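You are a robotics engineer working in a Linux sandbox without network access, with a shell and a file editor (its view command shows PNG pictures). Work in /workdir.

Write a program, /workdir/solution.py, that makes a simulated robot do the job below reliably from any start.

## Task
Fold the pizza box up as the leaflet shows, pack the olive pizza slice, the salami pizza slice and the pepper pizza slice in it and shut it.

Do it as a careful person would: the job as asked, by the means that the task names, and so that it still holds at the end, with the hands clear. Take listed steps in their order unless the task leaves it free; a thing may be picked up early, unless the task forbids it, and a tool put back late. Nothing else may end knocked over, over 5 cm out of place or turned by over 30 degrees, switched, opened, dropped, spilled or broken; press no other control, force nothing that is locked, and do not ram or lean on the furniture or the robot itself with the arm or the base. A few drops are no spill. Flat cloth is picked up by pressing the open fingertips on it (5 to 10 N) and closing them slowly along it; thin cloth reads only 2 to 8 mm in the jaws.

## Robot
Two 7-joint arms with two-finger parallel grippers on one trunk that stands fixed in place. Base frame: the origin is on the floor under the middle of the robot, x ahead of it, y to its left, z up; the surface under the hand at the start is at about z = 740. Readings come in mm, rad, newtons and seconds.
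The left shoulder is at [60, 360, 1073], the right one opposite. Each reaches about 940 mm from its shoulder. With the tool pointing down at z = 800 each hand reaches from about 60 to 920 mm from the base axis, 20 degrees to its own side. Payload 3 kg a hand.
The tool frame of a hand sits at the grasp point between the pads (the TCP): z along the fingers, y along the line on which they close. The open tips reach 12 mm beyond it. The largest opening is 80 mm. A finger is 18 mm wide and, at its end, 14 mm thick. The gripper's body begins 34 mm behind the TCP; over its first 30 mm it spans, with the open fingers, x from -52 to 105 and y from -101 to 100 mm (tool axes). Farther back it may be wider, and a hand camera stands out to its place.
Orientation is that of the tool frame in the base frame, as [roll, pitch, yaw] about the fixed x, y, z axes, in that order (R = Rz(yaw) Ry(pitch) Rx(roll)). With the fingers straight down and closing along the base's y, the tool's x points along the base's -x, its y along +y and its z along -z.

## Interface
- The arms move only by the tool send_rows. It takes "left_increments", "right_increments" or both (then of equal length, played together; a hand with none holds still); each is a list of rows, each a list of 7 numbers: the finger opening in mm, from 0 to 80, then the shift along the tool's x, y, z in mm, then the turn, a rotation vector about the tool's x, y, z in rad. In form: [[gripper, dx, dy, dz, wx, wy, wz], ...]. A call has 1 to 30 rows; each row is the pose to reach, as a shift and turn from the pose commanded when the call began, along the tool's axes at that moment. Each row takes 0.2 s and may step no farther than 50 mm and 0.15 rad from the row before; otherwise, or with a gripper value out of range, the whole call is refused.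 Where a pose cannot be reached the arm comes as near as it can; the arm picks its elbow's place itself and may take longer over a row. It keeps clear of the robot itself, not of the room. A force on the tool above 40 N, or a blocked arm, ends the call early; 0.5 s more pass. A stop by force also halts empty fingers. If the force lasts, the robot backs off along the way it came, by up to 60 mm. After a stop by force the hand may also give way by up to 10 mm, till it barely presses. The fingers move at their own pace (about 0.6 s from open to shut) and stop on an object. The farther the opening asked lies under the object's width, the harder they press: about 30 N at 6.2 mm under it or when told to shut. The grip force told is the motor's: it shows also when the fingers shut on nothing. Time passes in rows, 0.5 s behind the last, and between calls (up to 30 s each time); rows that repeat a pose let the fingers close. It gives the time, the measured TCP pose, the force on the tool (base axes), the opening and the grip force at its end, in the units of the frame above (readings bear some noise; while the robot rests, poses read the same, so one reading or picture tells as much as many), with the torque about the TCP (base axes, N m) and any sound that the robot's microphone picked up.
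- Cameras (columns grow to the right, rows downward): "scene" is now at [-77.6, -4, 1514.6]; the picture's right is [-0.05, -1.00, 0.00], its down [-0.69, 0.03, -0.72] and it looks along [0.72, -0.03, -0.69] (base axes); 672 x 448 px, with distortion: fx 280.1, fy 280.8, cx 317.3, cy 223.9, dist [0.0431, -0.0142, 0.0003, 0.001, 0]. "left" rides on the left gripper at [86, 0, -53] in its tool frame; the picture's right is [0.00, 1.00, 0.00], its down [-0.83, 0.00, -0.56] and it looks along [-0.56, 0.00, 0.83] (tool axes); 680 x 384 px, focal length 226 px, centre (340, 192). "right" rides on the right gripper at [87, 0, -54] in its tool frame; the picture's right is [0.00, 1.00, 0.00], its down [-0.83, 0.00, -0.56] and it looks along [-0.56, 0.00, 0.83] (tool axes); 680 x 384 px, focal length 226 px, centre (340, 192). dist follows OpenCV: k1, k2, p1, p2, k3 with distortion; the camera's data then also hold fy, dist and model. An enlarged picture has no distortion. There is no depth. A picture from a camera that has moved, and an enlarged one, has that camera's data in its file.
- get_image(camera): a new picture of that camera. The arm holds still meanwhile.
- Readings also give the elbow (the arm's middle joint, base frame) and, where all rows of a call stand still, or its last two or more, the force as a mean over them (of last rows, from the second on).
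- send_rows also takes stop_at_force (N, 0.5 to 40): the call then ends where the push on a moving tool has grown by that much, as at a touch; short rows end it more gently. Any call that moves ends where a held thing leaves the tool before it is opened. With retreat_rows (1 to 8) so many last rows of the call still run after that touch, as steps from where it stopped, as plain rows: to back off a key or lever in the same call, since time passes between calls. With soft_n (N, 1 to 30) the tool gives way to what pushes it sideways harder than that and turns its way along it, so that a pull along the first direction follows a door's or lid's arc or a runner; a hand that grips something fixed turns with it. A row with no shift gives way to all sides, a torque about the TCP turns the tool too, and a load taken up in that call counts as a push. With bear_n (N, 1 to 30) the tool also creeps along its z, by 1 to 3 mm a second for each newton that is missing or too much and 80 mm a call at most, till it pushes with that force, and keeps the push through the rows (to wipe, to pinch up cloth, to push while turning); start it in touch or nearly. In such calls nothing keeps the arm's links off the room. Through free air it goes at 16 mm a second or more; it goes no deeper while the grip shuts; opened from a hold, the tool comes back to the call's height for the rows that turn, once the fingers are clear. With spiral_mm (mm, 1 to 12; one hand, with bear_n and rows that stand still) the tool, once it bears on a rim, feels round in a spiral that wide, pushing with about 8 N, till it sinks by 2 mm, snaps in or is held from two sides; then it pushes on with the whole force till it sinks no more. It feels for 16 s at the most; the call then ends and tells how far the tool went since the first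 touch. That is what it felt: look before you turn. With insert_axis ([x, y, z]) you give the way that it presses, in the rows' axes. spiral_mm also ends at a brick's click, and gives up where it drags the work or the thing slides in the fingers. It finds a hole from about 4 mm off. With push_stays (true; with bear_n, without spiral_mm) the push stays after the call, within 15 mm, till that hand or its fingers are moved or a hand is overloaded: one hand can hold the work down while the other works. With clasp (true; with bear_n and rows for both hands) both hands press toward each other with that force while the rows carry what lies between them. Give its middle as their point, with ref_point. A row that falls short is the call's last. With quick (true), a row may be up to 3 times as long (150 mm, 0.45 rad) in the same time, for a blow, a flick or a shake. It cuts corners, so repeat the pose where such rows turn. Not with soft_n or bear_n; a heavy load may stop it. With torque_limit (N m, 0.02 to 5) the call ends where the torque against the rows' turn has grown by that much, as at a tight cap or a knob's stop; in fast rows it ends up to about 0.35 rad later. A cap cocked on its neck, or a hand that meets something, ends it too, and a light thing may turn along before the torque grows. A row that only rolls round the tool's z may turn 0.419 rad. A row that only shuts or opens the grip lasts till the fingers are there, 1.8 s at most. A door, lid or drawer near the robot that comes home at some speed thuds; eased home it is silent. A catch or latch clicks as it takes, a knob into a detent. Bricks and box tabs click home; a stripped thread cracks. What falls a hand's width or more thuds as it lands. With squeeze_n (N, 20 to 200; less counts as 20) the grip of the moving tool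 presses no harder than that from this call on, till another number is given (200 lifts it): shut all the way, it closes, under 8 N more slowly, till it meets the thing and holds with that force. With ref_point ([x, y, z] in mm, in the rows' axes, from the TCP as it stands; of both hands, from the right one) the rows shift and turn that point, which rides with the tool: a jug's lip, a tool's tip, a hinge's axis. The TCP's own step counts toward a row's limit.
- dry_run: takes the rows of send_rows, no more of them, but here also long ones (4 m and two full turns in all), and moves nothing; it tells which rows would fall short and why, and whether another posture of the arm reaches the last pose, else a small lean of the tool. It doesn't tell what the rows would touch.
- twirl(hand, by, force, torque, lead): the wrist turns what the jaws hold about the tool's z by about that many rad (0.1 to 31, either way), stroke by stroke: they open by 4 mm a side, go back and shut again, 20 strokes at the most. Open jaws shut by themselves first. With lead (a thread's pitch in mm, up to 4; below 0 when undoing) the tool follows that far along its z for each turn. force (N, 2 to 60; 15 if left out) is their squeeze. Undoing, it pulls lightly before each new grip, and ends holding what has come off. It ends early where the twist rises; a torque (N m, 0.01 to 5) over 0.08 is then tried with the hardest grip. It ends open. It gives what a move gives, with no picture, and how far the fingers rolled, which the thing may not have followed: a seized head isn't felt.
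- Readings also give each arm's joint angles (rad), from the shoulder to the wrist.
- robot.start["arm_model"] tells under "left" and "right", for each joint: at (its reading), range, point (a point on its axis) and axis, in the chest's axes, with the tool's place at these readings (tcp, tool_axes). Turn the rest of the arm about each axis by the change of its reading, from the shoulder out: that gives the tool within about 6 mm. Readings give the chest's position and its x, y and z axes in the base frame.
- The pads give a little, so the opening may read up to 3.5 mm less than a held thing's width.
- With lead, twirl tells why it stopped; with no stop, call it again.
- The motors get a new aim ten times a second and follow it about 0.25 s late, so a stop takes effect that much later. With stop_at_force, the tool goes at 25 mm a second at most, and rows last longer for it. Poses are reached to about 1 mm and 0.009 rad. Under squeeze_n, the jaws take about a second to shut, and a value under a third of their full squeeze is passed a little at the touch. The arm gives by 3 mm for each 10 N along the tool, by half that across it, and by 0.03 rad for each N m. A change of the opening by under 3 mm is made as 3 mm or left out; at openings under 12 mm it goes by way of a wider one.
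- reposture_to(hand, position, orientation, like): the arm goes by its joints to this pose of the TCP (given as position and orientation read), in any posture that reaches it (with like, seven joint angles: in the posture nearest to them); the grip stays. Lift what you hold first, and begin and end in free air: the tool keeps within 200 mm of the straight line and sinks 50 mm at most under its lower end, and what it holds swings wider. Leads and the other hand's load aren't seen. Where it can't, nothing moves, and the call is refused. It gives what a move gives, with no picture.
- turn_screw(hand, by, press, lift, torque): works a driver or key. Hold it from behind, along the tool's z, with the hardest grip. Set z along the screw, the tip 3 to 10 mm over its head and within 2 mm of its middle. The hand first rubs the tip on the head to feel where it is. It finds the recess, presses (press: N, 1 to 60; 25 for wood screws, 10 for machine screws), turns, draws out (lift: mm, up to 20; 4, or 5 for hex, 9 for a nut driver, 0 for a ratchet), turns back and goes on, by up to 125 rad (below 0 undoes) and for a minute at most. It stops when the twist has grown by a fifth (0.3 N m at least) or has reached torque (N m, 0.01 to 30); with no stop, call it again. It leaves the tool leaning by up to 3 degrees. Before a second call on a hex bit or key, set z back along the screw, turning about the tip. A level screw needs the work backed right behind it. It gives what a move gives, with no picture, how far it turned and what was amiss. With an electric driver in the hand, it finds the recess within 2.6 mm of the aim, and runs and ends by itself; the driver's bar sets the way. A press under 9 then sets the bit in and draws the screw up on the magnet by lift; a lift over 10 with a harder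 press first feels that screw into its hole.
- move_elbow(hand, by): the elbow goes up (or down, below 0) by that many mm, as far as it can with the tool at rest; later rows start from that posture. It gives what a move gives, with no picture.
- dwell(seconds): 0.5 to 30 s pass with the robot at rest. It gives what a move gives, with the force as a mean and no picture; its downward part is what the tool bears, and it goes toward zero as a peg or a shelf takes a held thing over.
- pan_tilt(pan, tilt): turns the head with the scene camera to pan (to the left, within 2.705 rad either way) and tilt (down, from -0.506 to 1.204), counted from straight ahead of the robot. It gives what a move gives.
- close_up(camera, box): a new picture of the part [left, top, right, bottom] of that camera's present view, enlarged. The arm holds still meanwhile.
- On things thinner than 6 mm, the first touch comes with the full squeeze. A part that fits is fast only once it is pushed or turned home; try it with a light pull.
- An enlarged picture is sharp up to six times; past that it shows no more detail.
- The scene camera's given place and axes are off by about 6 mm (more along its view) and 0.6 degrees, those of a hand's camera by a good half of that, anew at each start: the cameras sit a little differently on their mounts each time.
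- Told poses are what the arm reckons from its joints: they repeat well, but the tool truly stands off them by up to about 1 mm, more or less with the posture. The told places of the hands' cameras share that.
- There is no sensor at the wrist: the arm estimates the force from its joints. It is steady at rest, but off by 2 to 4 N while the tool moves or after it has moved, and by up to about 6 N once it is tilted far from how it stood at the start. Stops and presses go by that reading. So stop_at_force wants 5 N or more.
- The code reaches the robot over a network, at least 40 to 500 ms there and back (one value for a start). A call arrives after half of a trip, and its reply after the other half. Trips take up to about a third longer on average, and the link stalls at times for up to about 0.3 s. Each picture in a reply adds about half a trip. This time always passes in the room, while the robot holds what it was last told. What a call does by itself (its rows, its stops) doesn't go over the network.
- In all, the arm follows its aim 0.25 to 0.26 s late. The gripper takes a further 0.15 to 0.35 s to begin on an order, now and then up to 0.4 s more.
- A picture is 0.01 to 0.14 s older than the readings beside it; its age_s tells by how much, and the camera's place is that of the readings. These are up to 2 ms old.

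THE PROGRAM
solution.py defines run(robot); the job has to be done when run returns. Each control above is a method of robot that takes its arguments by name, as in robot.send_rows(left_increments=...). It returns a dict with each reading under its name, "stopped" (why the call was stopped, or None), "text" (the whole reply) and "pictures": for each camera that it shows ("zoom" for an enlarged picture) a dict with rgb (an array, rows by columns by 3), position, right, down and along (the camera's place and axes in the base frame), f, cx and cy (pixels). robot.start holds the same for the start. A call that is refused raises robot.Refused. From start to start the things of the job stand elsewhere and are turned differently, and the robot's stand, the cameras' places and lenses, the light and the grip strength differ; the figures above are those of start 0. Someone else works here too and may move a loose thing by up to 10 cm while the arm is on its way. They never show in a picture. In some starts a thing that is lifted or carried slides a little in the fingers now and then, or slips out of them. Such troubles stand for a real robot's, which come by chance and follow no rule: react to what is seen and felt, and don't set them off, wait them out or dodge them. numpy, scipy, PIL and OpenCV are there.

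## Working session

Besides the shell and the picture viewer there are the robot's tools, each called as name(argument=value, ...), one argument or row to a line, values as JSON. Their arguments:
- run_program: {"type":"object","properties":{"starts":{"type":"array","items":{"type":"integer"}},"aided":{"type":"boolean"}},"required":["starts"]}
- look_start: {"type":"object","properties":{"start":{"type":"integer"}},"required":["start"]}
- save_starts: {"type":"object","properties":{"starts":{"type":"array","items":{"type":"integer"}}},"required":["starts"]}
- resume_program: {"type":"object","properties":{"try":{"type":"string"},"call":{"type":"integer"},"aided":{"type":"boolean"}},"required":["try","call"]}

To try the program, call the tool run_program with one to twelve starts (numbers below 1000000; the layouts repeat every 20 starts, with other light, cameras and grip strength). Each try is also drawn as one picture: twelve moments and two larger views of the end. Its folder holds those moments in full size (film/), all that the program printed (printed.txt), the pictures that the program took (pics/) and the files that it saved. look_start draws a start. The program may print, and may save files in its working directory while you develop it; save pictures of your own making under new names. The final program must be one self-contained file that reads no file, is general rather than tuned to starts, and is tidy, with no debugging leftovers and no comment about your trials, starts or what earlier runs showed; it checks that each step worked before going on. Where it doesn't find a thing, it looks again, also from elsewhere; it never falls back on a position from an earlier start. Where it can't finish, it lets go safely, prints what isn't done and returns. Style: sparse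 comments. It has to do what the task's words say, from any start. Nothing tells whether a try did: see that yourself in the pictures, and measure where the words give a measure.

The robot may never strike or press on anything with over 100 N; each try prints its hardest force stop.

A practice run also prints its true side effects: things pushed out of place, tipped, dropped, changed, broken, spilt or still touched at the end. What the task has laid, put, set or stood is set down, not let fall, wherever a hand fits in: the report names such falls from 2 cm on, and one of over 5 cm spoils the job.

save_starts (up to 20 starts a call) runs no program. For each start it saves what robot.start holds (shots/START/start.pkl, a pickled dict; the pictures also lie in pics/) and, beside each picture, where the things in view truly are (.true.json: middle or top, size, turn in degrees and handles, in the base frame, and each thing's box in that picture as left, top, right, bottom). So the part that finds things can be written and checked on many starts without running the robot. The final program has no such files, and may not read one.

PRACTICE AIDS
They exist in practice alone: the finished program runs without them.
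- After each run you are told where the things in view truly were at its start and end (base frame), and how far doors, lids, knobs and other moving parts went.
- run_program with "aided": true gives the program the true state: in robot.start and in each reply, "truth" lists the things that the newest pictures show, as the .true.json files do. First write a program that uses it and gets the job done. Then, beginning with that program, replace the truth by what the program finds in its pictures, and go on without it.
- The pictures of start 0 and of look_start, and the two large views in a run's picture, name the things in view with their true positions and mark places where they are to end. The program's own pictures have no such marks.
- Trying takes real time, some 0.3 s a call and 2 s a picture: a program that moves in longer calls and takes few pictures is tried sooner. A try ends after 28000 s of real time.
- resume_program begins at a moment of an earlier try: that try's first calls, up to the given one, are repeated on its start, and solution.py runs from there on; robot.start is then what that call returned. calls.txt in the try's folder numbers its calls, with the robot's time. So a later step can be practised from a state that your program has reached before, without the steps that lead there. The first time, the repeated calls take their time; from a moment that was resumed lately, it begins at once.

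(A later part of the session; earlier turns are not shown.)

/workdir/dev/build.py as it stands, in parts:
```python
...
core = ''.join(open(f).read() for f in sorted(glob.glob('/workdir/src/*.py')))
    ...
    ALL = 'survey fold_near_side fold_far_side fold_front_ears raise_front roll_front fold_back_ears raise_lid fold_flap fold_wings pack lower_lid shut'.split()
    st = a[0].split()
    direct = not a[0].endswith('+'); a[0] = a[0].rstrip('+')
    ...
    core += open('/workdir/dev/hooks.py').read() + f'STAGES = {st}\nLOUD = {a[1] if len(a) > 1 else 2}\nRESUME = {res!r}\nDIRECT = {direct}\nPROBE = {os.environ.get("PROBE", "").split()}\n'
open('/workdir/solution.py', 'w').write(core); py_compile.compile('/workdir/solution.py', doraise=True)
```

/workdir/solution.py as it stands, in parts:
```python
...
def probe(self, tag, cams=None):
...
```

```bash
cd /workdir && cat src/b_see.py src/b_slices.py; tail -40 solution.py
```

```text
# ---------------------------------------------------------------- seeing

class View:
    """A picture with its camera, corrected by the mount error found for that camera."""

    def __init__(self, picture, mount, blockers=()):
        self.picture, self.mount, self.blockers = picture, mount, blockers
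        self.rgb = picture['rgb']
        self.told = np.column_stack([picture[k] for k in ('right', 'down', 'along')])
        self.light = cv2.GaussianBlur(np.log(self.rgb.mean(2, dtype=np.float32) + 20), (0, 0), .8)
        self.maps = {}

    @property
    def eye(self):
        return self.picture['position'] + self.told @ self.mount[:3]

    @property
    def axes(self):
        return self.told @ cv2.Rodrigues(np.radians(self.mount[3:]))[0]

    def project(self, points):
        c = (points - self.eye) @ self.axes
        xy = c[..., :2] / np.maximum(c[..., 2:], 1)
        p = self.picture
        if 'dist' in p:
            r2 = np.minimum((xy ** 2).sum(-1, keepdims=True), 3)
            xy = xy * (1 + p['dist'][0] * r2 + p['dist'][1] * r2 ** 2)
        return xy * (p['f'], p.get('fy', p['f'])) + (p['cx'] - .5, p['cy'] - .5)

    def inside(self, uv, margin=6):
        return (uv > margin).all(-1) & (uv < vec(*self.light.shape[::-1]) - margin - 1).all(-1)

    def sample(self, image, uv):
        uv = uv.astype(np.float32)
        return cv2.remap(image, uv[..., 0], uv[..., 1], cv2.INTER_LINEAR, borderMode=cv2.BORDER_REPLICATE)

    def plan(self, image, xs, ys, z):
        """The picture laid out on a level plane, rows along x."""
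        return self.sample(image, self.project(np.stack(np.broadcast_arrays(xs[:, None], ys[None], z), -1)))

    def clear(self, points):
        """Which points no arm hides."""
        ok = np.ones(len(points), bool)
        ray = points - self.eye
        for a, b, radius in self.blockers:
            balls = np.linspace(a, b, int(np.linalg.norm(b - a) / (.6 * radius)) + 2) - self.eye
            k = np.clip(ray @ balls.T / (ray ** 2).sum(1)[:, None], 0, 1)
            ok &= (np.linalg.norm(k[..., None] * ray[:, None] - balls, axis=2) > radius).all(1)
        return ok

    def steps(self, spread):
        """For twelve directions, where the picture darkens that way within `spread` pixels."""
        if 0 not in self.maps:
            gx, gy = (cv2.Sobel(self.light, cv2.CV_32F, *d) / -8 for d in ((1, 0), (0, 1)))
            size = np.hypot(gx, gy)
            along = [gx * float(cos(a)) + gy * float(sin(a)) for a in range(0, 360, 30)]
            self.maps[0] = np.array([np.clip(g * 16 - .15, 0, 1) * (g > .9 * size) for g in along], np.float32)
        if spread not in self.maps:
            disc = cv2.getStructuringElement(cv2.MORPH_ELLIPSE, (2 * spread + 1,) * 2)
            self.maps[spread] = np.array([cv2.blur(cv2.dilate(m, disc), (3, 3)) for m in self.maps[0]])
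        return self.maps[spread]

    def response(self, uv, normal, either, spread):
        way = np.round(np.degrees(np.arctan2(normal[:, 1], normal[:, 0])) / 30).astype(int)
        ok = self.inside(uv, 1)
        u, v = np.moveaxis(np.round(uv * ok[..., None]).astype(int), -1, 0)
        maps = self.steps(spread)
        return np.where(ok, np.maximum(maps[way % 12, v, u], maps[(way + 6 * either) % 12, v, u]), .3)


class Outline:
    """The card's edges that a view should show in a given state.

    The picture darkens along an edge's normal; cut edges show as dark strips. Where `either`
    is set, the face may be in shade and the step may go either way.
    """

    def __init__(self, view, state):
        self.view = view
        R, t = self.panels(state)
        point = np.einsum('nij,nj->ni', R[OWNER], POINT) + t[OWNER]
        tangent, out = (np.einsum('nij,nj->ni', R[OWNER], v) for v in (TANGENT, OUTWARD))
        face = FACE[:, None] * R[OWNER, :, 2]
        sight = unit(view.eye - point)
        across = unit(np.cross(tangent, sight))
        across *= np.sign((across * out).sum(1))[:, None]
        scale = np.linalg.norm(view.project(point + across) - view.project(point), axis=1)
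        width = 2 * HALF * scale * (face * across).sum(1)
        strip = ((out * sight).sum(1) > 0) & (abs(width) > .8)
        lit = face[:, 2] > .95
        behind = (across * np.einsum('nij,nj->ni', R[PARENT], OUTWARD)).sum(1)
        ok = np.where(FACE == 0, behind < -.1, (face * sight).sum(1) > 0) & ((across * out).sum(1) > .1)
        ok |= strip & (face[:, 2] > -.95)
        across[strip] *= -np.sign(width[strip, None])
        offset = HALF * np.where(FACE[:, None] == 0, across, face)
        point += offset
        uv = view.project(point)
        along = view.project(point + tangent) - uv
        normal = unit(along[:, ::-1] * (1, -1))
        normal *= np.sign(((view.project(point + across) - uv) * normal).sum(1))[:, None]
        keep = np.flatnonzero(ok & view.inside(uv) & (np.linalg.norm(along, axis=1) > .2))
        keep = keep[view.clear(point[keep])]
        for k, name in enumerate(NAMES):
            start, way = (point[keep] - t[k]) @ R[k], sight[keep] @ R[k]
            reach = (HALF - start[:, 2]) / np.where(abs(way[:, 2]) < 1e-3, 1e-3, way[:, 2])
            inward, limit = BORDERS[name]
            hit = ((start + reach[:, None] * way) @ inward.T > limit - 1).all(1)
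            keep = keep[~(hit & (reach > 1) & (OWNER[keep] != k) & (PARENT[keep] != k))]
        self.owner, self.uv, self.normal, self.point, self.scale, self.either = (
            a[keep] for a in (OWNER, uv, normal, point, scale, ~strip & ~lit))
        self.local = POINT[keep] + np.einsum('nji,nj->ni', R[self.owner], offset[keep])

    def snap(self, reach):
        """Offset along each normal to the likeliest step, and whether there is one."""
        at = np.arange(-reach - 1, reach + 1.1, .5)
        line = self.uv[:, None] + at[:, None] * self.normal[:, None]
        side = self.normal[:, None, ::-1] * (1.3, -1.3)
        profile = sum(self.view.sample(self.view.light, line + k * side) for k in (-1, 0, 1)) / 3
        fall, at = profile[:, :-2] - profile[:, 2:], at[2:-2]
        fall[self.either] = abs(fall[self.either])
        a, b, c = fall[:, :-2], fall[:, 1:-1], fall[:, 2:]
        merit = (b >= a) * (b > c) * (b > .014) * np.minimum(b, .09) * np.exp(-(at / reach) ** 2)
        best = np.arange(len(line)), merit.argmax(1)
        return at[best[1]] + .25 * (a - c)[best] / np.minimum((a - 2 * b + c)[best], -1e-6), merit[best] > 0

    @staticmethod
    def panels(state):
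        return (np.array(column) for column in zip(*map(stand(state).get, NAMES)))

    def slide(self, state):
        """How far each edge point moves along its normal in another state."""
        R, t = self.panels(state)
        uv = self.view.project(np.einsum('nij,nj->ni', R[self.owner], self.local) + t[self.owner])
        return ((uv - self.uv) * self.normal).sum(1)


def search_pose(view, state, reach, turn, step):
    """The best place of the card, taken as rigid, on a grid round its present one."""
    edges = Outline(view, state)
    if len(edges.uv) < 20:
        return state
    every = slice(None, None, max(len(edges.uv) // 180, 1))
    middle = edges.point.mean(0)
    points, normal, either = edges.point[every] - middle, edges.normal[every], edges.either[every]
    grid = np.arange(-reach, reach + step / 2, step)
    shifts = np.stack(np.broadcast_arrays(grid[:, None], grid[None], 0), -1).reshape(-1, 3)
    spread = int(np.ceil(.6 * step * np.median(edges.scale)))
    best = -1, 0, shifts[0]
    for a in np.linspace(-turn, turn, 2 * int(turn / (.3 * step)) + 3):
        Q = rot(EZ, a)
        uv = view.project(points @ Q.T + middle + shifts[:, None])
        score = view.response(uv, normal @ Q[:2, :2], either, spread).mean(1)
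        score -= .02 * ((shifts ** 2).sum(1) / reach ** 2 + (a / turn) ** 2)
        if score.max() > best[0]:
            best = score.max(), a, shifts[score.argmax()]
    _, a, shift = best
    x, y, _ = rot(EZ, a) @ (vec(state['x'], state['y'], TABLE) - middle) + middle + shift
    return {**state, 'x': x, 'y': y, 'yaw': state['yaw'] + a}


def merit(views, state):
    edges = [Outline(view, state) for view in views]
    return sum((e.view.response(e.uv, e.normal, e.either, 2) - .4).sum() for e in edges)


def search_angle(views, state, name, reach):
    """The crease angle, within reach of the expected one, that the pictures bear out best."""
    step = 1 if name in ('back', 'lid') else 3
    best = max(np.arange(-reach, reach + step / 2, step),
               key=lambda a: merit(views, {**state, name: state[name] + a}) - 2.5 * (a / reach) ** 2)
    return {**state, name: state[name] + best}


def refine(views, state, expected, doubt, mounts=(), reaches=(6, 4, 3, 2, 2)):
    """Robust fit of the state to the edges; mounts lists (mount error, its doubt) to be fitted along."""
    state, free = dict(state), list(doubt)
    weight = 1 / np.concatenate([list(doubt.values()), *[d for _, d in mounts]]) ** 2
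    for reach in reaches:
        H = np.diag(weight)
        g = weight * np.concatenate([[expected[k] - state[k] for k in free], *[-m for m, _ in mounts]])
        for view in views:
            edges = Outline(view, state)
            if len(edges.uv) < 3:
                continue
            offset, found = edges.snap(reach)
            J = [edges.slide({**state, k: state[k] + .1}) * 10 for k in free]
            for mount, _ in mounts:
                for i in range(6):
                    mount[i] += .1
                    J.append(edges.slide(state) * 10)
                    mount[i] -= .1
            J = np.array(J)
            w = found / (1 + (offset / (.4 * reach)) ** 2) ** 2 / (1 + edges.scale ** 2)
            H += (J * w) @ J.T
            g += (J * w) @ offset
        change = np.linalg.solve(H, g)
        for k, d in zip(free, change):
            state[k] += d
        for (mount, _), d in zip(mounts, change[len(free):].reshape(-1, 6)):
            mount += d
    return state


def agreement(views, state):
    """Share and number of the expected edge points that the pictures show."""
    hits = []
    for view in views:
        edges = Outline(view, state)
        if len(edges.uv):
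            offset, found = edges.snap(3)
            hits.extend(found & (abs(offset) < .8 + edges.scale))
    return np.mean(hits) if hits else 0, sum(hits)


def table_edge(views, state):
    """x of the table's near edge: the one straight step that all views agree on."""
    xs, ys = np.arange(400., 640), np.arange(-420., 260, 4)
    points = np.stack(np.broadcast_arrays(xs[:, None], ys[None], TABLE), -1)
    R, t = stand(state)['base']
    local = (points - t) @ R
    bare = (abs(local[..., 0]) > 158) | (abs(local[..., 1] + 92) > 315)
    total = np.zeros(len(xs))
    for view in views:
        step = np.gradient(view.plan(view.light, xs, ys, TABLE), axis=0)
        seen = bare & view.inside(view.project(points))
        total += [min(abs(np.median(row[ok])), .06) if ok.sum() > 12 else 0 for row, ok in zip(step, seen)]
    return xs[np.convolve(total, np.hanning(7), 'same').argmax()]


KINDS = ('olive', 'salami', 'pepper')
SLICE = vec(52, 24, 7)  # half its length, width and height
SLICE_Z = TABLE + 11


def disc(size):
    return cv2.getStructuringElement(cv2.MORPH_ELLIPSE, (size, size))


def oblong(points):
    """Middle, heading, length and width of the smallest rectangle round the points."""
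    middle, (a, b), heading = cv2.minAreaRect(np.asarray(points, np.float32))
    return vec(*middle, SLICE_Z), heading + 90 * (b > a), max(a, b), min(a, b)


def slice_corners(middle, heading):
    return (2 * np.indices((2, 2, 2)).reshape(3, -1).T - 1) * SLICE @ rot(EZ, heading).T + middle


def food_colours(view, points):
    """Red and green at a grid of points, against the picture's grey, and where the colour is that of pizza."""
    grey = np.median(view.rgb[::4, ::4], (0, 1))
    r, g, b = np.moveaxis((view.sample(view.rgb, view.project(points)) + 12.) / (grey + 12), -1, 0).astype(np.float32)
    return r, g, np.maximum(r, g) > 1.45 * b


def find_slices(view, around, reach):
    """kind -> (middle, heading) of the slices that the view shows whole within reach of a place."""
    xs, ys = (np.arange(-reach, reach) + c for c in around[:2])
    points = np.stack(np.broadcast_arrays(xs[:, None], ys[None], SLICE_Z), -1)
    r, g, food = food_colours(view, points)
    food = np.uint8(food & view.inside(view.project(points), 1))
    cv2.drawContours(food, cv2.findContours(food, cv2.RETR_EXTERNAL, cv2.CHAIN_APPROX_SIMPLE)[0], -1, 1, -1)
    food = cv2.morphologyEx(food, cv2.MORPH_OPEN, disc(9))
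    toppings = np.zeros((3, *food.shape), np.uint8)
    toppings[1] = cv2.morphologyEx(np.uint8(g < .55 * r) & food, cv2.MORPH_OPEN, disc(11))
    dark = np.uint8(r < .72 * cv2.morphologyEx(r, cv2.MORPH_CLOSE, disc(15))) & cv2.erode(food, disc(5))
    count, marks, stats, _ = cv2.connectedComponentsWithStats(dark)
    for i in range(1, count):
        mark = marks == i
        if stats[i, 4] > 25 and stats[i, 2:4].max() < 25 and g[mark].sum() > .6 * r[mark].sum():
            length, width = oblong(np.argwhere(mark))[2:]
            toppings[2 if length > 1.8 * width else 0, mark] = 1
    count, blobs = cv2.connectedComponents(food)
    found = {}
    for blob in range(1, count):
        here = toppings & (blobs == blob)
        shares = here.sum((1, 2)) / (400, 1100, 350)
        kinds = np.flatnonzero(shares > max(.45 * shares.max(), .2))
        gaps = [cv2.distanceTransform(1 - here[k], cv2.DIST_L2, 3) for k in kinds]
        for k, gap in zip(kinds, gaps):
            middle, heading, length, width = oblong(np.argwhere((blobs == blob) & (gap <= np.min(gaps, 0))) + (xs[0], ys[0]))
            rays = slice_corners(middle, heading) - view.eye
            shown = oblong((view.eye + rays * (SLICE_Z - view.eye[2]) / rays[:, 2:])[:, :2])
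            if abs(length - shown[2]) < 16 and abs(width - shown[3]) < 12:
                found[KINDS[k]] = 2 * middle - shown[0], heading
    return found


def overlap(a, b, margin):
    a, b = ((tuple(middle[:2]), tuple(2 * SLICE[:2] + margin), heading) for middle, heading in (a, b))
    return cv2.rotatedRectangleIntersection(a, b)[0] != cv2.INTERSECT_NONE


def food_frame(camera, pitch=0, roll=0):
    """Fingers down and the camera towards that heading, then leant."""
    return frame(-EZ, vec(cos(camera), sin(camera), 0)) @ rot(EY, pitch) @ rot(EX, roll)


def grasp_plan(middle, heading, offsets=(0, 10)):
    """The plainest left-hand grasp of a slice that is within reach: TCP and (camera heading, pitch, roll)."""
    shoulder = vec(*SHOULDER['left'])
    outward = np.degrees(np.arctan2(*(middle - shoulder)[1::-1]))
    plans = []
    for turn in (heading + vec(0, 180) - outward + 20) % 360 - 20:
        camera, side = outward + turn, np.sign(cos(turn))
        for pitch, roll, offset in product(side * np.arange(0, 21 + 5 * side, 2.5), (0, -2.5, 2.5, -5, 5), offsets):
            p = middle + (-side * offset * cos(camera), -side * offset * sin(camera), 9 + .1 * abs(pitch) + .4 * abs(roll))
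            z = food_frame(camera, pitch, roll)[:, 2]
            wrist = p - 207 * z - shoulder
            if turn < 288 and np.hypot(wrist @ z, np.linalg.norm(np.cross(wrist, z)) - 88) < 714:
                plans.append((abs(pitch) + 3 * abs(roll) + 1.5 * offset + .04 * abs(camera - 135), p, vec(camera, pitch, roll)))
    return min(plans, key=lambda plan: plan[0])[1:] if plans else None
    R.say(f'S{R.f}', sys._getframe(1).f_code.co_name, *[f"{k[0]}{m[:2] - T[k]['centre'][:2]}{(h - T[k]['yaw'] + 90) % 180 - 90:.0f}" if T[k] else f'{k[0]}@{m[:2]}' for k, (m, h) in f.items()], loud=LOUD > 1)
    return f
SPY = []
_clear = Job.clear
def clear(self):
    R = self.robot; R.c = R.__dict__.get('c', 0) + 1; R.T = {}
    if self.wide:
        Image.fromarray(self.close_up(60).rgb).save(f'fail{R.c}.png'); T = R.T; b = T.get('pizza box')
        R.say(f'FAIL{R.c} n={R.n}', b and (b['centre'], b['yaw'], b.get('tilt')), ' '.join(f"{ab(k)}={T[TN[k]]['now']:.0f}" for k in NAMES[1:] if abs(T.get(TN[k], {}).get('now', 0)) > 3), loud=True)
    return _clear(self)
Job.clear = clear
Workplace.probe = probe
Workplace.view, Workplace.look = view, look
def run(robot):
    robot = Spy(robot); job = Job(robot); SPY.append(robot)
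    if RESUME:
        d = pickle.load(open(RESUME, 'rb')); aim = d.pop('aim'); wide = d.pop('wide'); job.__dict__.update(d); job.wide = View(wide, job.mounts['scene'])
        job.arms.aim = aim
    for name in STAGES:
        try:
            if DIRECT: getattr(job, name)()
            else: attempt(job, *[p[1:] for p in STEPS if p[1].__name__ == name][0])
        except Exception as e:
            print('ABORT', name, repr(e), [(f.name, f.lineno) for f in traceback.extract_tb(e.__traceback__)][1:], job.arms.reading['left_joint angles'], job.arms.reading['right_joint angles'])
            if job.wide: Image.fromarray(job.close_up().rgb).save('abort.png')
            return
        job.arms.reading = robot.dwell(seconds=.51)
        pickle.dump({**{k: v for k, v in job.__dict__.items() if k not in ('robot', 'arms', 'wide')}, 'aim': job.arms.aim, 'wide': job.wide.picture}, open(f'ck_{name}.pkl', 'wb'))
        robot.say(f'== {name} t={job.arms.reading["time_s"]:.0f} n={robot.n}' + (f' edge={job.edge} tray={job.tray_side:.0f}' if name == 'survey' else ''), loud=LOUD > 1 or name == STAGES[-1])
STAGES = ['roll_front+']
LOUD = 2
RESUME = '/workdir/runs/061_start17/ck_raise_front.pkl'
DIRECT = False
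PROBE = ['shove', '156', 'rock', 'shear', 'open', 'press']
_lock = Job.lock_front
def sabotage(self):
    Job.lock_front = _lock
    self.arms.go(left=jaws(70) + [self.arms.lifted('left', 70)], step=10)
    raise Failed('test')
Job.lock_front = sabotage
```

```bash
cd /workdir && sed -n 108,410p src/d_job.py
```

```text
                if self.look({NEAR: 4}) < 12:
                    break
            self.arms.move(hand, [wall(self.state[NEAR], 40, 80)])
            self.pinch(hand, wall(self.state[NEAR], 40, 39))
            self.holder, self.wall_rest = hand, self.state[NEAR]
        if angle:
            self.arms.move(hand, [wall(a, 0, 39) for a in arc(self.state[NEAR], angle)], step=15)
            self.state[NEAR] = angle

    def let_go(self):
        hand, self.holder = self.holder, None
        if hand:
            wall, angle = self.wall(hand), self.wall_rest
            self.arms.move(hand, [wall(a, 0, 39) for a in arc(self.state[NEAR], angle)] + jaws(36)
                           + [wall(angle, 36, 75), wall(max(angle, 70), 36, 150)], step=20)
            self.state[NEAR] = angle
            self.arms.park(hand)

    def place(self, *stations, hands=('left',)):
        """Slides the held box by way of stations (x, y, yaw)."""
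        R, t = stand(self.state)['base']
        held = {h: ((self.arms.aim[h][0] - t) @ R, R.T @ self.arms.aim[h][1]) for h in hands}
        paths = {hand: [] for hand in hands}
        for station in stations:
            start = vec(*map(self.state.get, POSE))
            for k in arc(0, 1, 8 / max(abs(station[2] - start[2]), 8)):
                self.state.update(zip(POSE, start + k * (station - start)))
                for hand, (p, Q) in held.items():
                    paths[hand].append(self.at(p + EZ, Q))
        if self.state['back'] < 5:
            self.state.update(back=2 * sin(self.state['yaw']), lid=0)
        self.arms.go(**{h: paths[h] + [self.at(*held[h])] for h in hands}, step=20, turn=4.5)

    def bring(self, x, y, yaw):
        """Has the box stand at that place, moved there by the left hand."""
        for _ in range(3):
            s = self.state
            if np.hypot(s['x'] - x, s['y'] - y) < 12 and abs(s['yaw'] - yaw) < 4:
                return
            self.hold('left')
            s = self.state
            room = min(s['y'], self.tray_side - 250)
            self.place(*[(min(s['x'], x + 40), room, s['yaw'])] * int(abs(s['yaw'] - yaw) > 30 and s['y'] > room + 10), (x, y, yaw))
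            self.look()
        raise Failed('the box does not follow the hand')


class Job(Workplace):

    def survey(self):
        """Finds the flat blank and the table's edge, and the cameras' mount errors with them."""
        for pan in (0, -.15, .15, 0):
            self.robot.pan_tilt(pan=pan, tilt=.78)
            self.arms.park(*HANDS)
            for mount in self.mounts.values():
                mount[:] = 0
            self.wide = self.view('scene')
            self.state = search_pose(self.wide, {**self.state, 'x': 690, 'y': -90, 'yaw': 0}, 208, 42, 8)
            views = [self.close_up()]
            middle = self.point(0, -90, 220)
            for dx, dy, camera in ((-60, 260, (-.3, 1, 0)), (-110, 170, (-1, 0, 0))):
                self.arms.go(**{hand: [(middle + (dx, k * dy, 0), frame(-EZ, vec(*camera) * (1, k, 1)), 80)]
                                for hand, k in zip(HANDS, (1, -1))})
                views += map(self.view, HANDS)
            self.arms.park(*HANDS)
            loose = {'x': 20, 'y': 20, 'yaw': 5}
            guesses = [search_pose(view, self.state, 33, 5, 3) for view in views]
            guesses = [refine([view], guess, guess, loose) for view, guess in zip(views, guesses)]
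            state = {**self.state, **{k: np.median([guess[k] for guess in guesses[1:]]) for k in POSE}}
            self.mounts['scene'][:3] = vec(*[state[k] - guesses[0][k] for k in 'xy'], 0) @ views[0].told
            mounts = [(self.mounts['scene'], (6, 6, 9, .6, .6, .6))]
            mounts += [(self.mounts[hand], (3, 3, 5, .4, .4, .4)) for hand in HANDS]
            self.state = refine(views, state, state, loose, mounts, (10, 8, 6, 4, 3, 2, 2, 2))
            if min(agreement([view], self.state)[0] for view in views) > .7:
                strip = self.view('scene', vec(*[(x, y, TABLE) for x in (420, 620) for y in (-420, 260)]))
                self.edge = table_edge(views[1:] + [strip] * 2, self.state)
                found = self.slices()
                if found:
                    self.tray_side = min(p[1] - 68 * abs(sin(a)) - 57 * abs(cos(a)) for p, a in found.values())
                    return self.arms.park('left')
        raise Failed('the flat blank and the slices are not found')

    def drag_to_edge(self):
        """Draws the blank with the fingertips until its near side juts out over the table's edge."""
        lean, tip, gain = rot(EY, -20) @ DOWN, (9, 0, 12), 1.6
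        for _ in range(10):
            before = self.point(-101.5, 75, 0)
            shift = vec(self.edge + 11, np.clip(before[1], -90, 40), TABLE) - before
            if -9 < shift[0] < 30 and abs(shift[1]) < 40:
                return
            stroke = gain * shift * min(1, 150 / np.linalg.norm(gain * shift))
            spot = vec(0, -80, 0) - stroke @ rot(EZ, self.state['yaw']) / 4
            self.arms.go(right=[self.at(spot + 90 * EZ, lean, 80, tip)])
            if self.look() > 12:
                continue
            self.arms.go(right=[self.at(spot + 14 * EZ, lean, 80, tip)])
            p, R, _ = self.at(spot - EZ, lean, 80, tip)
            self.arms.go(right=[(p, R, 80)] * 2, step=5)
            self.arms.go(right=[(p + stroke, R, 80)] * 3, step=12)
            self.arms.go(right=[self.arms.lifted('right', 20), self.arms.lifted('right', 130)], step=20)
            self.state['x'] += .55 * stroke[0]
            self.state['y'] += .55 * stroke[1]
            self.look()
            gain = np.clip(.95 * (stroke @ stroke) / max((self.point(-101.5, 75, 0) - before) @ stroke, 1), 1, 2.5)
        raise Failed('the blank does not come to the edge')

    def fold(self, hand, over, name, start, top, r, stay=None):
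        """Bends the pinched panel to `top` and leads it back to where it rests, or to `stay`."""
        stay = stay or springback(top)
        self.arms.move(hand, [over(a, 0, r) for a in [*arc(start, top, 6), top, *arc(top, stay, 6)]], step=25)
        self.state[name] = stay

    def fold_near_side(self):
        wall = self.wall('left')
        for _ in range(4):
            if self.state[NEAR] > 45:
                return
            self.drag_to_edge()
            self.arms.park('right')
            self.arms.go(left=[wall(90, 70, 200), wall(60, 70, 130)])
            if self.look() < 8:
                self.arms.go(left=[wall(30, 70, 80)])
                self.pinch('left', wall(30, 70, 35))
                self.holder, self.wall_rest = 'left', springback(123)
                self.fold('left', wall, NEAR, 30, 123, 40, stay=70)
                self.look({NEAR: 4})
        raise Failed('the near side does not fold')

    def lid_out(self):
        self.bring(min(self.edge + 100, 630), -170, -90)

    def lengthwise(self):
        self.bring(min(self.edge + 130, 660), min(self.tray_side - 265, -170), 0)

    def for_packing(self):
        self.bring(max(self.edge + 124, 655), min(self.tray_side - 125, -45), -90)
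        self.let_go()

    def fold_far_side(self):
        """Pinched by its back ear, which juts out; then pressed over so that it stays nearly upright."""
        self.hold('left', 70)
        self.lid_out()
        if self.state[FAR] < 45:
            over = self.astride(FAR, -135 * EY, -EY)
            self.arms.go(right=[over(60, 70, 200), over(30, 70, 100)])
            self.pinch('right', over(30, 70, 40))
            self.fold('right', over, FAR, 30, 124, 40)
            self.arms.go(right=jaws(40) + [over(62, 40, 100)])
            self.arms.go(right=[self.arms.lifted('right', 60)])
            self.look({FAR: 8, ('ear', 1, -1): 6})

        def press(a):
            d, n = vec(cos(a), 0, sin(a)), vec(sin(a), 0, -cos(a))
            k = ramp(a, 85, 110)
            p = vec(101.5, 50, HALF) + (1 - k) * (50 * d + (4, 0, -11)) + k * 42 * d + HALF * n
            return self.at(p, frame(-EZ, -EY), 80, (0, 54, 12))

        for top in (171, 174, 177):
            start = self.state[FAR] - 17
            p, R, _ = press(start)
            self.arms.go(right=[(p + 70 * EZ, R, 80), (p, R, 80)], step=25)
            self.arms.go(right=[press(a) for a in arc(start, top)], step=8)
            self.robot.dwell(seconds=3)
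            self.arms.go(right=[press(a) for a in arc(top, 70)], step=8)
            self.arms.go(right=[self.arms.lifted('right', 100)])
            self.state[FAR] = 80
            self.look({FAR: 6, ('ear', 1, -1): 6, ('ear', 1, 1): 6})
            if self.state[FAR] > 75:
                return
        raise Failed('the far side does not stay up')

    def fold_ear(self, hand, s, e, camera):
        """Pinches an ear from above and bends it into the box; the longer it is held over, the less it springs back."""
        ear, side = ('ear', s, e), ('side', s)
        rest, R = self.state[side], frame(-s * EX, camera * e * EY)
        top, hold, stay = (146, 1, 78) if e > 0 else (151, 8, 87)

        def over(lean, angle, gap, height=44):
            return self.at(vec(s * (101.5 + height), e * 145.5, HALF), R, gap, panel=ear, angles={ear: angle, side: lean})

        for _ in range(3):
            start, lean = self.state[ear], max(rest, 85)
            if start > 64:
                return
            self.arms.move(hand, [over(lean, start, 40, 110), over(rest, start, 40, 80)])
            self.pinch(hand, over(rest, start, 40))
            self.arms.move(hand, [over(lean, a, 0) for a in [start, *arc(start, top)]])
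            self.robot.dwell(seconds=hold)
            self.arms.move(hand, [over(lean, a, 0) for a in arc(top, stay)]
                           + [over(rest, stay, 0)] + jaws(30) + [over(rest, stay, 30, 130)])
            self.state[ear] = stay
            self.look({ear: 8, side: 3}, [hand])
        raise Failed('an ear does not stay in')

    def fold_front_ears(self):
        if self.state['ear', 1, 1] < 64:
            self.hold('left')
            self.lid_out()
            self.fold_ear('right', 1, 1, -1)
            self.arms.park('right')
        self.lengthwise()
        self.hold('right', 88)
        self.fold_ear('left', -1, 1, -1)

    def raise_front(self):
        """The right hand tips the box so that a left finger gets under the front, which it then lifts."""
        def shovel(angle):
            lean = rot(EX, -min(35, 90 - angle))
            edge = vec(-55 + 50 * ramp(angle, 25, 60), 106.5 + 107.5 * cos(angle), HALF + 107.5 * sin(angle))
            return self.at(edge + lean @ (0, HALF, -15), lean @ DOWN, 80, (0, 40, 12))

        for _ in range(3):
            if self.state['front'] > 22:
                return
            self.hold('right', 88)
            held = self.arms.aim['right'][0]
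            tipped = [(held + self.way(203 - 203 * cos(a), 0, 203 * sin(a)), None, 0) for a in arc(0, 18, 3)]
            p, R, _ = shovel(13)
            self.arms.go(left=[(p + self.way(0, 40, 110), R, 80), (p + self.way(0, 40, 60), R, 80)])
            self.arms.go(right=tipped)
            self.arms.go(left=[(p + self.way(0, 40, 0), R, 80), (p, R, 80)], step=12)
            self.arms.go(right=tipped[::-1] + [(held, None, 0)])
            self.arms.go(left=[shovel(a) for a in [*arc(13, 88, 5), *arc(88, 30, 10)]])
            self.arms.go(left=[self.arms.lifted('left', 0), (self.arms.aim['left'][0] + self.way(0, 45, 0), None, 80),
                               self.at(vec(-10, 230, 150), DOWN, 70)], step=20)
            self.state['front'] = 37
            self.look({'front': 16, 'top': 3, ('ear', 1, 1): 5, ('ear', -1, 1): 5, FAR: 3}, ['left'])
        raise Failed('the front wall does not come up')

    def roll_front(self):
        """One finger rolls the inner wall over the ears while the other backs the front wall."""
        def push(angle):
            return self.at(vec(0, 108 + 100 * cos(angle), HALF + 100 * sin(angle)), DOWN, 70, (0, -49, 12))

        def roll(angle, out=0., gap=70, back=None):
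            top, r = min(.85 * angle, 84), 43 if angle < 90 else 29
            p = vec(0, 106.5 + out, 52.5) + rot(EX, top) @ (0, 0, 7) + rot(EX, angle) @ (0, HALF, r)
            gap = gap if back is None else back - p[1]
            return self.at(p, DOWN, gap, (0, -gap / 2 - 14 * (angle < 90), 12))

        def shove(angle, lift=0):
            p = vec(0, 106.5, HALF) + rot(EX, angle) @ (0, 43, -HALF)
            return self.at(p + (0, lift, 2 * lift), rot(EX, -35) @ DOWN, 38, (0, 19, 12))

        self.hold('right', 88)
        if self.state['top'] < 25:
            p, R, _ = self.at(vec(0, 230, 38), DOWN, 70, (0, -49, 12))
            self.arms.go(left=[(p + 70 * EZ, R, 70), (p, R, 70)], step=25)
            self.arms.go(left=[push(a) for a in arc(25, 90)] + [roll(a) for a in arc(0, 98)], step=10)
            # Easing off lets an ear that was swept inwards spring back against the front wall.
            self.arms.go(left=[roll(a, 4) for a in (90, 82, 76, 76, *arc(76, 125, 5))]
                         + [roll(125, 3.5, gap) for gap in (62, 54, 46, 40)], step=5)
        elif self.state['front'] < 80:
            self.arms.go(left=[shove(40, 50), shove(40, 8)])
            self.arms.go(left=[shove(a) for a in arc(40, 88)] + [roll(125, 3, back=109.5)], step=5, turn=4)
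            self.probe('shove')
        if self.state['front'] < 80:
            self.arms.go(left=[roll(a, 3 - 3 * ramp(a, 130, 155), back=109.5) for a in arc(125, 156, 5)], step=5)
            self.probe('156')
        else:
            self.arms.go(left=[self.at(vec(0, 99, z), DOWN, 29) for z in (140, 80)])
        self.lock_front()

    def lock_front(self):
        """Squeezes the two walls together; rocking the hand lifts the tabs to their slots and then pushes them in."""
        def squeeze(width, z, lean, gap=None):
            p = vec(0, 108.5 - width + 18 * sin(max(lean, 0)), z)
            return self.at(p, rot(EX, lean) @ DOWN, width if gap is None else gap, (0, -width / 2, 12))

        def rock(*leans):
            self.arms.go(left=[squeeze(10 + 18 * abs(sin(a)), 15 - .25 * a, a, 0) for a in leans], turn=1.5, squeeze_n=200)

        self.arms.go(left=[squeeze(*at) for at in ((29, 22, 6), (31, 9, 11), (27, 10.5, 8), (23, 12, 5), (19, 13.5, 1))],
                     step=3, turn=2)
        for _ in range(4):
            rock(-7, -7, -7, -7, -7, 0, 0, 0, 0)
            self.probe('rock')
            closed = self.arms.gap('left') < 10.2
            rock(12, 12, 12)
            self.probe('shear')
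            if closed:
                break
        self.arms.go(left=jaws(36) + [self.at(vec(0, 100, 85), DOWN, 36)], step=15)
        self.probe('open')
        self.look({'front': 4, 'inner': 4, FAR: 3}, ['left'], FRONTS[2:])
        if self.state['front'] < 80:
            raise Failed('the inner wall springs back')
        self.arms.go(left=jaws(0) + [self.at(vec(0, 101, 55), DOWN, 0, (0, 0, 12))], step=5)
        self.arms.go(left=jaws(0, 8), bear_n=30, may_stop=True)
        self.probe('press')
        self.arms.go(left=[self.arms.lifted('left', 25), self.at(vec(-40, 170, 150), DOWN, 40)], step=25)
        if self.arms.clicks < 2:
            raise Failed('the tabs do not click home')
        self.state.update({**FRONTS[-1], FAR: 89, ('ear', 1, 1): 90, ('ear', -1, 1): 90})
        self.wall_rest = 89

    def fold_back_ears(self):
        """An ear that does not rest square would block the back wall, so it is also squeezed against its side."""
        self.lengthwise()
        self.hold('left', 90)
        for s in (-1, 1):
            self.fold_ear('right', s, -1, s)
        for s in (1, -1):
```

resume_program(
  try="061_start17",
  call=84,
  aided=true,
)

```text
start 17: the program ran to its end; ended at 176 s after 1 calls; force stops 0; side effects: pizza box right side is still touched; picture: runs/066_start17/film.png
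truly, at the start (base frame, mm): pizza box middle [706.0, 4.0, 741.0], turned -175.0 degrees; olive pizza slice middle [743.0, 392.0, 753.0], turned -142.0 degrees; pizza box inside top [706.0, 2.0, 743.0], turned -175.0 degrees; salami pizza slice middle [798.0, 329.0, 753.0], turned -139.0 degrees; pepper pizza slice middle [853.0, 265.0, 753.0], turned -136.0 degrees; pizza box right side middle [580.0, -7.0, 741.0], turned to 0.0 degrees (shut 90.0, open 0.0); pizza box right back ear middle [591.0, -139.0, 741.0], turned to 0.0 degrees (shut 90.0, open 0.0); pizza box right front ear middle [568.0, 125.0, 741.0], turned to -0.0 degrees (shut 90.0, open 0.0); pizza box back wall middle [718.0, -128.0, 741.0], turned to -0.0 degrees (shut 90.0, open 0.0); pizza box inner wall middle [690.0, 192.0, 741.0], turned to 0.0 degrees (shut 90.0, open 0.0); pizza box right lid wing middle [612.0, -268.0, 741.0], turned to 0.0 degrees (shut 90.0, open 0.0); pizza tray middle [798.0, 329.0, 745.0], turned -139.0 degrees; pizza box wall top middle [692.0, 164.0, 741.0], turned to -0.0 degrees (shut 90.0, open 0.0); pizza box front wall middle [695.0, 135.0, 741.0], turned to -0.0 degrees (shut 90.0, open 0.0); pizza box lid middle [729.0, -255.0, 741.0], turned to 0.0 degrees (shut 90.0, open 0.0); pizza box left side middle [833.0, 15.0, 741.0], turned to 0.0 degrees (shut 90.0, open 0.0)
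truly, at the end (base frame, mm): pizza box middle [665.0, -168.0, 744.0], turned -180.0 degrees; olive pizza slice middle [743.0, 392.0, 753.0], turned -142.0 degrees; pizza box inside top [665.0, -170.0, 745.0], turned -180.0 degrees; salami pizza slice middle [798.0, 329.0, 753.0], turned -139.0 degrees; pepper pizza slice middle [853.0, 265.0, 753.0], turned -136.0 degrees; pizza box right back ear middle [563.0, -301.0, 766.0], turned to 0.0 degrees (shut 90.0, open 0.0); pizza box right side middle [562.0, -169.0, 769.0], turned to 87.7 degrees (shut 90.0, open 0.0); pizza box inner wall middle [664.0, 5.0, 795.0], turned to 1.4 degrees (shut 90.0, open 0.0); pizza box back wall middle [665.0, -301.0, 741.0], turned to 1.2 degrees (shut 90.0, open 0.0); pizza box wall top middle [664.0, -17.0, 778.0], turned to 1.4 degrees (shut 90.0, open 0.0); pizza box front wall middle [665.0, -41.0, 761.0], turned to 34.2 degrees (shut 90.0, open 0.0); pizza box right front ear middle [591.0, -62.0, 773.0], turned to 82.3 degrees (shut 90.0, open 0.0); pizza box left front ear middle [742.0, -60.0, 776.0], turned to 79.6 degrees (shut 90.0, open 0.0); pizza box right lid wing middle [548.0, -431.0, 742.0], turned to 0.0 degrees (shut 90.0, open 0.0); pizza box lid middle [665.0, -428.0, 741.0], turned to -0.0 degrees (shut 90.0, open 0.0); pizza box left side middle [771.0, -169.0, 769.0], turned to 80.3 degrees (shut 90.0, open 0.0)
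truly, parts that move: pizza box right side turns from 90 (shut) to 0 (open) degrees: 0 at the start, 0 to 87.7 on the way, 87.7 at the end; pizza box right back ear turns from 90 (shut) to 0 (open) degrees: 0 at the start, 0 to 0 on the way, 0 at the end; pizza box right front ear turns from 90 (shut) to 0 (open) degrees: -0 at the start, -0 to 82.3 on the way, 82.3 at the end; pizza box back wall turns from 90 (shut) to 0 (open) degrees: -0 at the start, -0 to 1.2 on the way, 1.2 at the end; pizza box inner wall turns from 90 (shut) to 0 (open) degrees: 0 at the start, 0 to 1.4 on the way, 1.4 at the end; pizza box right lid wing turns from 90 (shut) to 0 (open) degrees: 0 at the start, 0 to 0 on the way, 0 at the end; pizza box wall top turns from 90 (shut) to 0 (open) degrees: -0 at the start, -0 to 1.4 on the way, 1.4 at the end; pizza box front wall turns from 90 (shut) to 0 (open) degrees: -0 at the start, -0 to 34.2 on the way, 34.2 at the end
ABORT roll_front+ IndexError('list index out of range') [] [0.674, 0.581, -0.232, 1.742, 0.169, 0.838, 0.365] [-0.361, 0.55, 0.511, 2.293, -0.709, 0.414, -0.831]
```

```bash
cd /workdir && sed -i "s/    st = a\[0\].split()/    st = a[0].rstrip('+').split()/" dev/build.py && sed -i "s/^STAGES = \['roll_front+'\]/STAGES = ['roll_front']/" solution.py && tail -12 solution.py | head -3
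```

```text
        robot.say(f'== {name} t={job.arms.reading["time_s"]:.0f} n={robot.n}' + (f' edge={job.edge} tray={job.tray_side:.0f}' if name == 'survey' else ''), loud=LOUD > 1 or name == STAGES[-1])
STAGES = ['roll_front']
LOUD = 2
```

resume_program(
  try="061_start17",
  call=84,
  aided=true,
)

```text
start 17: the program ran to its end; ended at 273 s after 45 calls; force stops 0; side effects: pizza box right side is still touched; picture: runs/067_start17/film.png
truly, at the start (base frame, mm): pizza box middle [706.0, 4.0, 741.0], turned -175.0 degrees; olive pizza slice middle [743.0, 392.0, 753.0], turned -142.0 degrees; pizza box inside top [706.0, 2.0, 743.0], turned -175.0 degrees; salami pizza slice middle [798.0, 329.0, 753.0], turned -139.0 degrees; pepper pizza slice middle [853.0, 265.0, 753.0], turned -136.0 degrees; pizza box right side middle [580.0, -7.0, 741.0], turned to 0.0 degrees (shut 90.0, open 0.0); pizza box right back ear middle [591.0, -139.0, 741.0], turned to 0.0 degrees (shut 90.0, open 0.0); pizza box right front ear middle [568.0, 125.0, 741.0], turned to -0.0 degrees (shut 90.0, open 0.0); pizza box back wall middle [718.0, -128.0, 741.0], turned to -0.0 degrees (shut 90.0, open 0.0); pizza box inner wall middle [690.0, 192.0, 741.0], turned to 0.0 degrees (shut 90.0, open 0.0); pizza box right lid wing middle [612.0, -268.0, 741.0], turned to 0.0 degrees (shut 90.0, open 0.0); pizza tray middle [798.0, 329.0, 745.0], turned -139.0 degrees; pizza box wall top middle [692.0, 164.0, 741.0], turned to -0.0 degrees (shut 90.0, open 0.0); pizza box front wall middle [695.0, 135.0, 741.0], turned to -0.0 degrees (shut 90.0, open 0.0); pizza box lid middle [729.0, -255.0, 741.0], turned to 0.0 degrees (shut 90.0, open 0.0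); pizza box left side middle [833.0, 15.0, 741.0], turned to 0.0 degrees (shut 90.0, open 0.0)
truly, at the end (base frame, mm): pizza box middle [666.0, -168.0, 742.0], turned 180.0 degrees; pizza box inside top [666.0, -170.0, 744.0], turned 180.0 degrees; pepper pizza slice middle [853.0, 265.0, 753.0], turned -136.0 degrees; pizza box right back ear middle [563.0, -299.0, 767.0], turned to 0.0 degrees (shut 90.0, open 0.0); pizza box right side middle [564.0, -167.0, 767.0], turned to 89.1 degrees (shut 90.0, open 0.0); pizza box wall top middle [666.0, -64.0, 793.0], turned to 88.7 degrees (shut 90.0, open 0.0); pizza box back wall middle [665.0, -300.0, 742.0], turned to -0.1 degrees (shut 90.0, open 0.0); pizza box front wall middle [666.0, -61.0, 768.0], turned to 89.4 degrees (shut 90.0, open 0.0); pizza box right front ear middle [594.0, -64.0, 768.0], turned to 89.6 degrees (shut 90.0, open 0.0); pizza box inner wall middle [666.0, -68.0, 768.0], turned to 90.5 degrees (shut 90.0, open 0.0); pizza box right lid wing middle [547.0, -430.0, 741.0], turned to 0.0 degrees (shut 90.0, open 0.0); pizza box left side middle [768.0, -169.0, 768.0], turned to 89.2 degrees (shut 90.0, open 0.0); pizza box lid middle [664.0, -427.0, 742.0], turned to 0.1 degrees (shut 90.0, open 0.0); pizza box left back ear middle [773.0, -300.0, 768.0], turned to -13.3 degrees (shut 90.0, open 0.0); pizza box left lid wing middle [781.0, -432.0, 743.0], turned to 0.3 degrees (shut 90.0, open 0.0); pizza box lid flap middle [663.0, -550.0, 742.0], turned to 0.0 degrees (shut 90.0, open 0.0)
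truly, parts that move: pizza box right side turns from 90 (shut) to 0 (open) degrees: 0 at the start, 0 to 89.8 on the way, 89.1 at the end; pizza box right back ear turns from 90 (shut) to 0 (open) degrees: 0 at the start, 0 to 0 on the way, 0 at the end; pizza box right front ear turns from 90 (shut) to 0 (open) degrees: -0 at the start, -0 to 105.6 on the way, 89.6 at the end; pizza box back wall turns from 90 (shut) to 0 (open) degrees: -0 at the start, -0.3 to 1.5 on the way, -0.1 at the end; pizza box inner wall turns from 90 (shut) to 0 (open) degrees: 0 at the start, 0 to 109.6 on the way, 90.5 at the end; pizza box right lid wing turns from 90 (shut) to 0 (open) degrees: 0 at the start, 0 to 0 on the way, 0 at the end; pizza box wall top turns from 90 (shut) to 0 (open) degrees: -0 at the start, -0 to 96.6 on the way, 88.7 at the end; pizza box front wall turns from 90 (shut) to 0 (open) degrees: -0 at the start, -0 to 91.1 on the way, 89.4 at the end
  P1 156 box[-2.   1.7  2. ] front=90.0 top=96.6 inner=49.0 sn=89.8 enF=89.6 sf=90.2 efF=90.8 |l[ 1.1 97.4 31.4] F[0.3 0.6 7.2] g23.7/2.5 tilt=0
roll_front: test
FAIL1 n=9 ([668.0, -168.0, 742.0], 179.0, 0) front=51 top=54 inner=24 sn=88 enF=85 sf=85 efF=83
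L1 attempt (666,-170,-0) d=(-0.2,-1.6,0.5) tilt=0 ok=0.79 n=3 front=55 top=48 inner=20 sn=60/59 enF=85 sf=83 efF=82 efB=-14/-13 5.1s 
L2 hold (667,-170,-0) d=(0.8,-1.8,0.5) tilt=0 ok=0.86 n=1 front=55/50 top=49/54 inner=20/24 sn=60/59 enF=85/79 sf=84/85 efF=82 efB=-14/-13 0.5s 
  P2 shove box[-0.8  0.8  2. ] front=90.2 top=84.5 inner=37.5 sn=88.9 enF=89.8 sf=88.7 efF=93.3 |l[ 0.8 92.9 40.2] F[2.4 1.5 4.6] g31.9/0.0 tilt=0
  P3 156 box[-0.8  0.8  2. ] front=90.3 top=93.7 inner=50.4 sn=89.5 enF=89.8 sf=89.8 efF=92.4 |l[ 0.7 96.7 32.1] F[-1.6 -0.3  7.8] g24.1/3.2 tilt=0
  P4 rock box[-0.8  1.8  2. ] front=90.1 top=70.2 inner=103.4 sn=88.2 enF=90.5 sf=88.2 efF=90.4 |l[  0.5 103.1  16.2] F[ 1.5 -0.6  1.1] g13.0/14.8 tilt=0
  P5 shear box[-0.8  0.8  1. ] front=90.5 top=70.5 inner=109.6 sn=88.3 enF=90.0 sf=88.4 efF=90.0 |l[  0.9 106.3  15.8] F[2.4 3.6 6. ] g12.2/23.0 tilt=0
  P6 rock box[-0.8  0.8  2. ] front=89.8 top=77.1 inner=103.3 sn=88.6 enF=89.6 sf=88.7 efF=89.6 |l[  0.7 104.2  14.9] F[ 2.9  3.  -0.7] g9.4/23.1 tilt=0
   ! heard: click, click
  P7 shear box[-0.8 -0.2  2. ] front=90.5 top=79.4 inner=101.0 sn=88.8 enF=90.0 sf=88.8 efF=90.0 |l[  0.9 105.3  14.4] F[2.6 5.3 1.8] g12.0/23.2 tilt=0
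  P8 open box[-0.8  1.8  2. ] front=89.6 top=78.6 inner=100.4 sn=88.6 enF=89.6 sf=88.8 efF=89.6 |l[ 0.6 99.6 73. ] F[ 2.   1.  -2.3] g35.9/0.0 tilt=0
L3 lock_front (668,-170,-0) d=(1.6,-2.0,-0.4) tilt=0 ok=0.91 n=2 front=89/90 top=85/79 inner=104/100 sn=89/89 enF=85/90 sf=90/89 efF=82/90 efB=-14 1.6s 
  P9 press box[-1.6  2.   2. ] front=90.5 top=88.4 inner=90.8 sn=89.1 enF=90.6 sf=89.2 efF=90.1 |l[ 0.7 99.3 54.1] F[-8.2  5.4 29.6] g0.0/17.8 tilt=0
== roll_front t=273 n=45
```

```bash
cd /workdir && python3 - <<'E'
s=open('dev/build.py').read()
s=s.replace("open('/workdir/solution.py', 'w')","else:\n    core = ''.join(l for l in core.splitlines(True) if 'self.probe(' not in l)\nopen('/workdir/solution.py', 'w')")
open('dev/build.py','w').write(s)
E
python3 dev/build.py ":+" 1 && tail -5 solution.py
```

```text
STAGES = ['survey', 'fold_near_side', 'fold_far_side', 'fold_front_ears', 'raise_front', 'roll_front', 'fold_back_ears', 'raise_lid', 'fold_flap', 'fold_wings', 'pack', 'lower_lid', 'shut']
LOUD = 1
RESUME = None
DIRECT = False
PROBE = []
```

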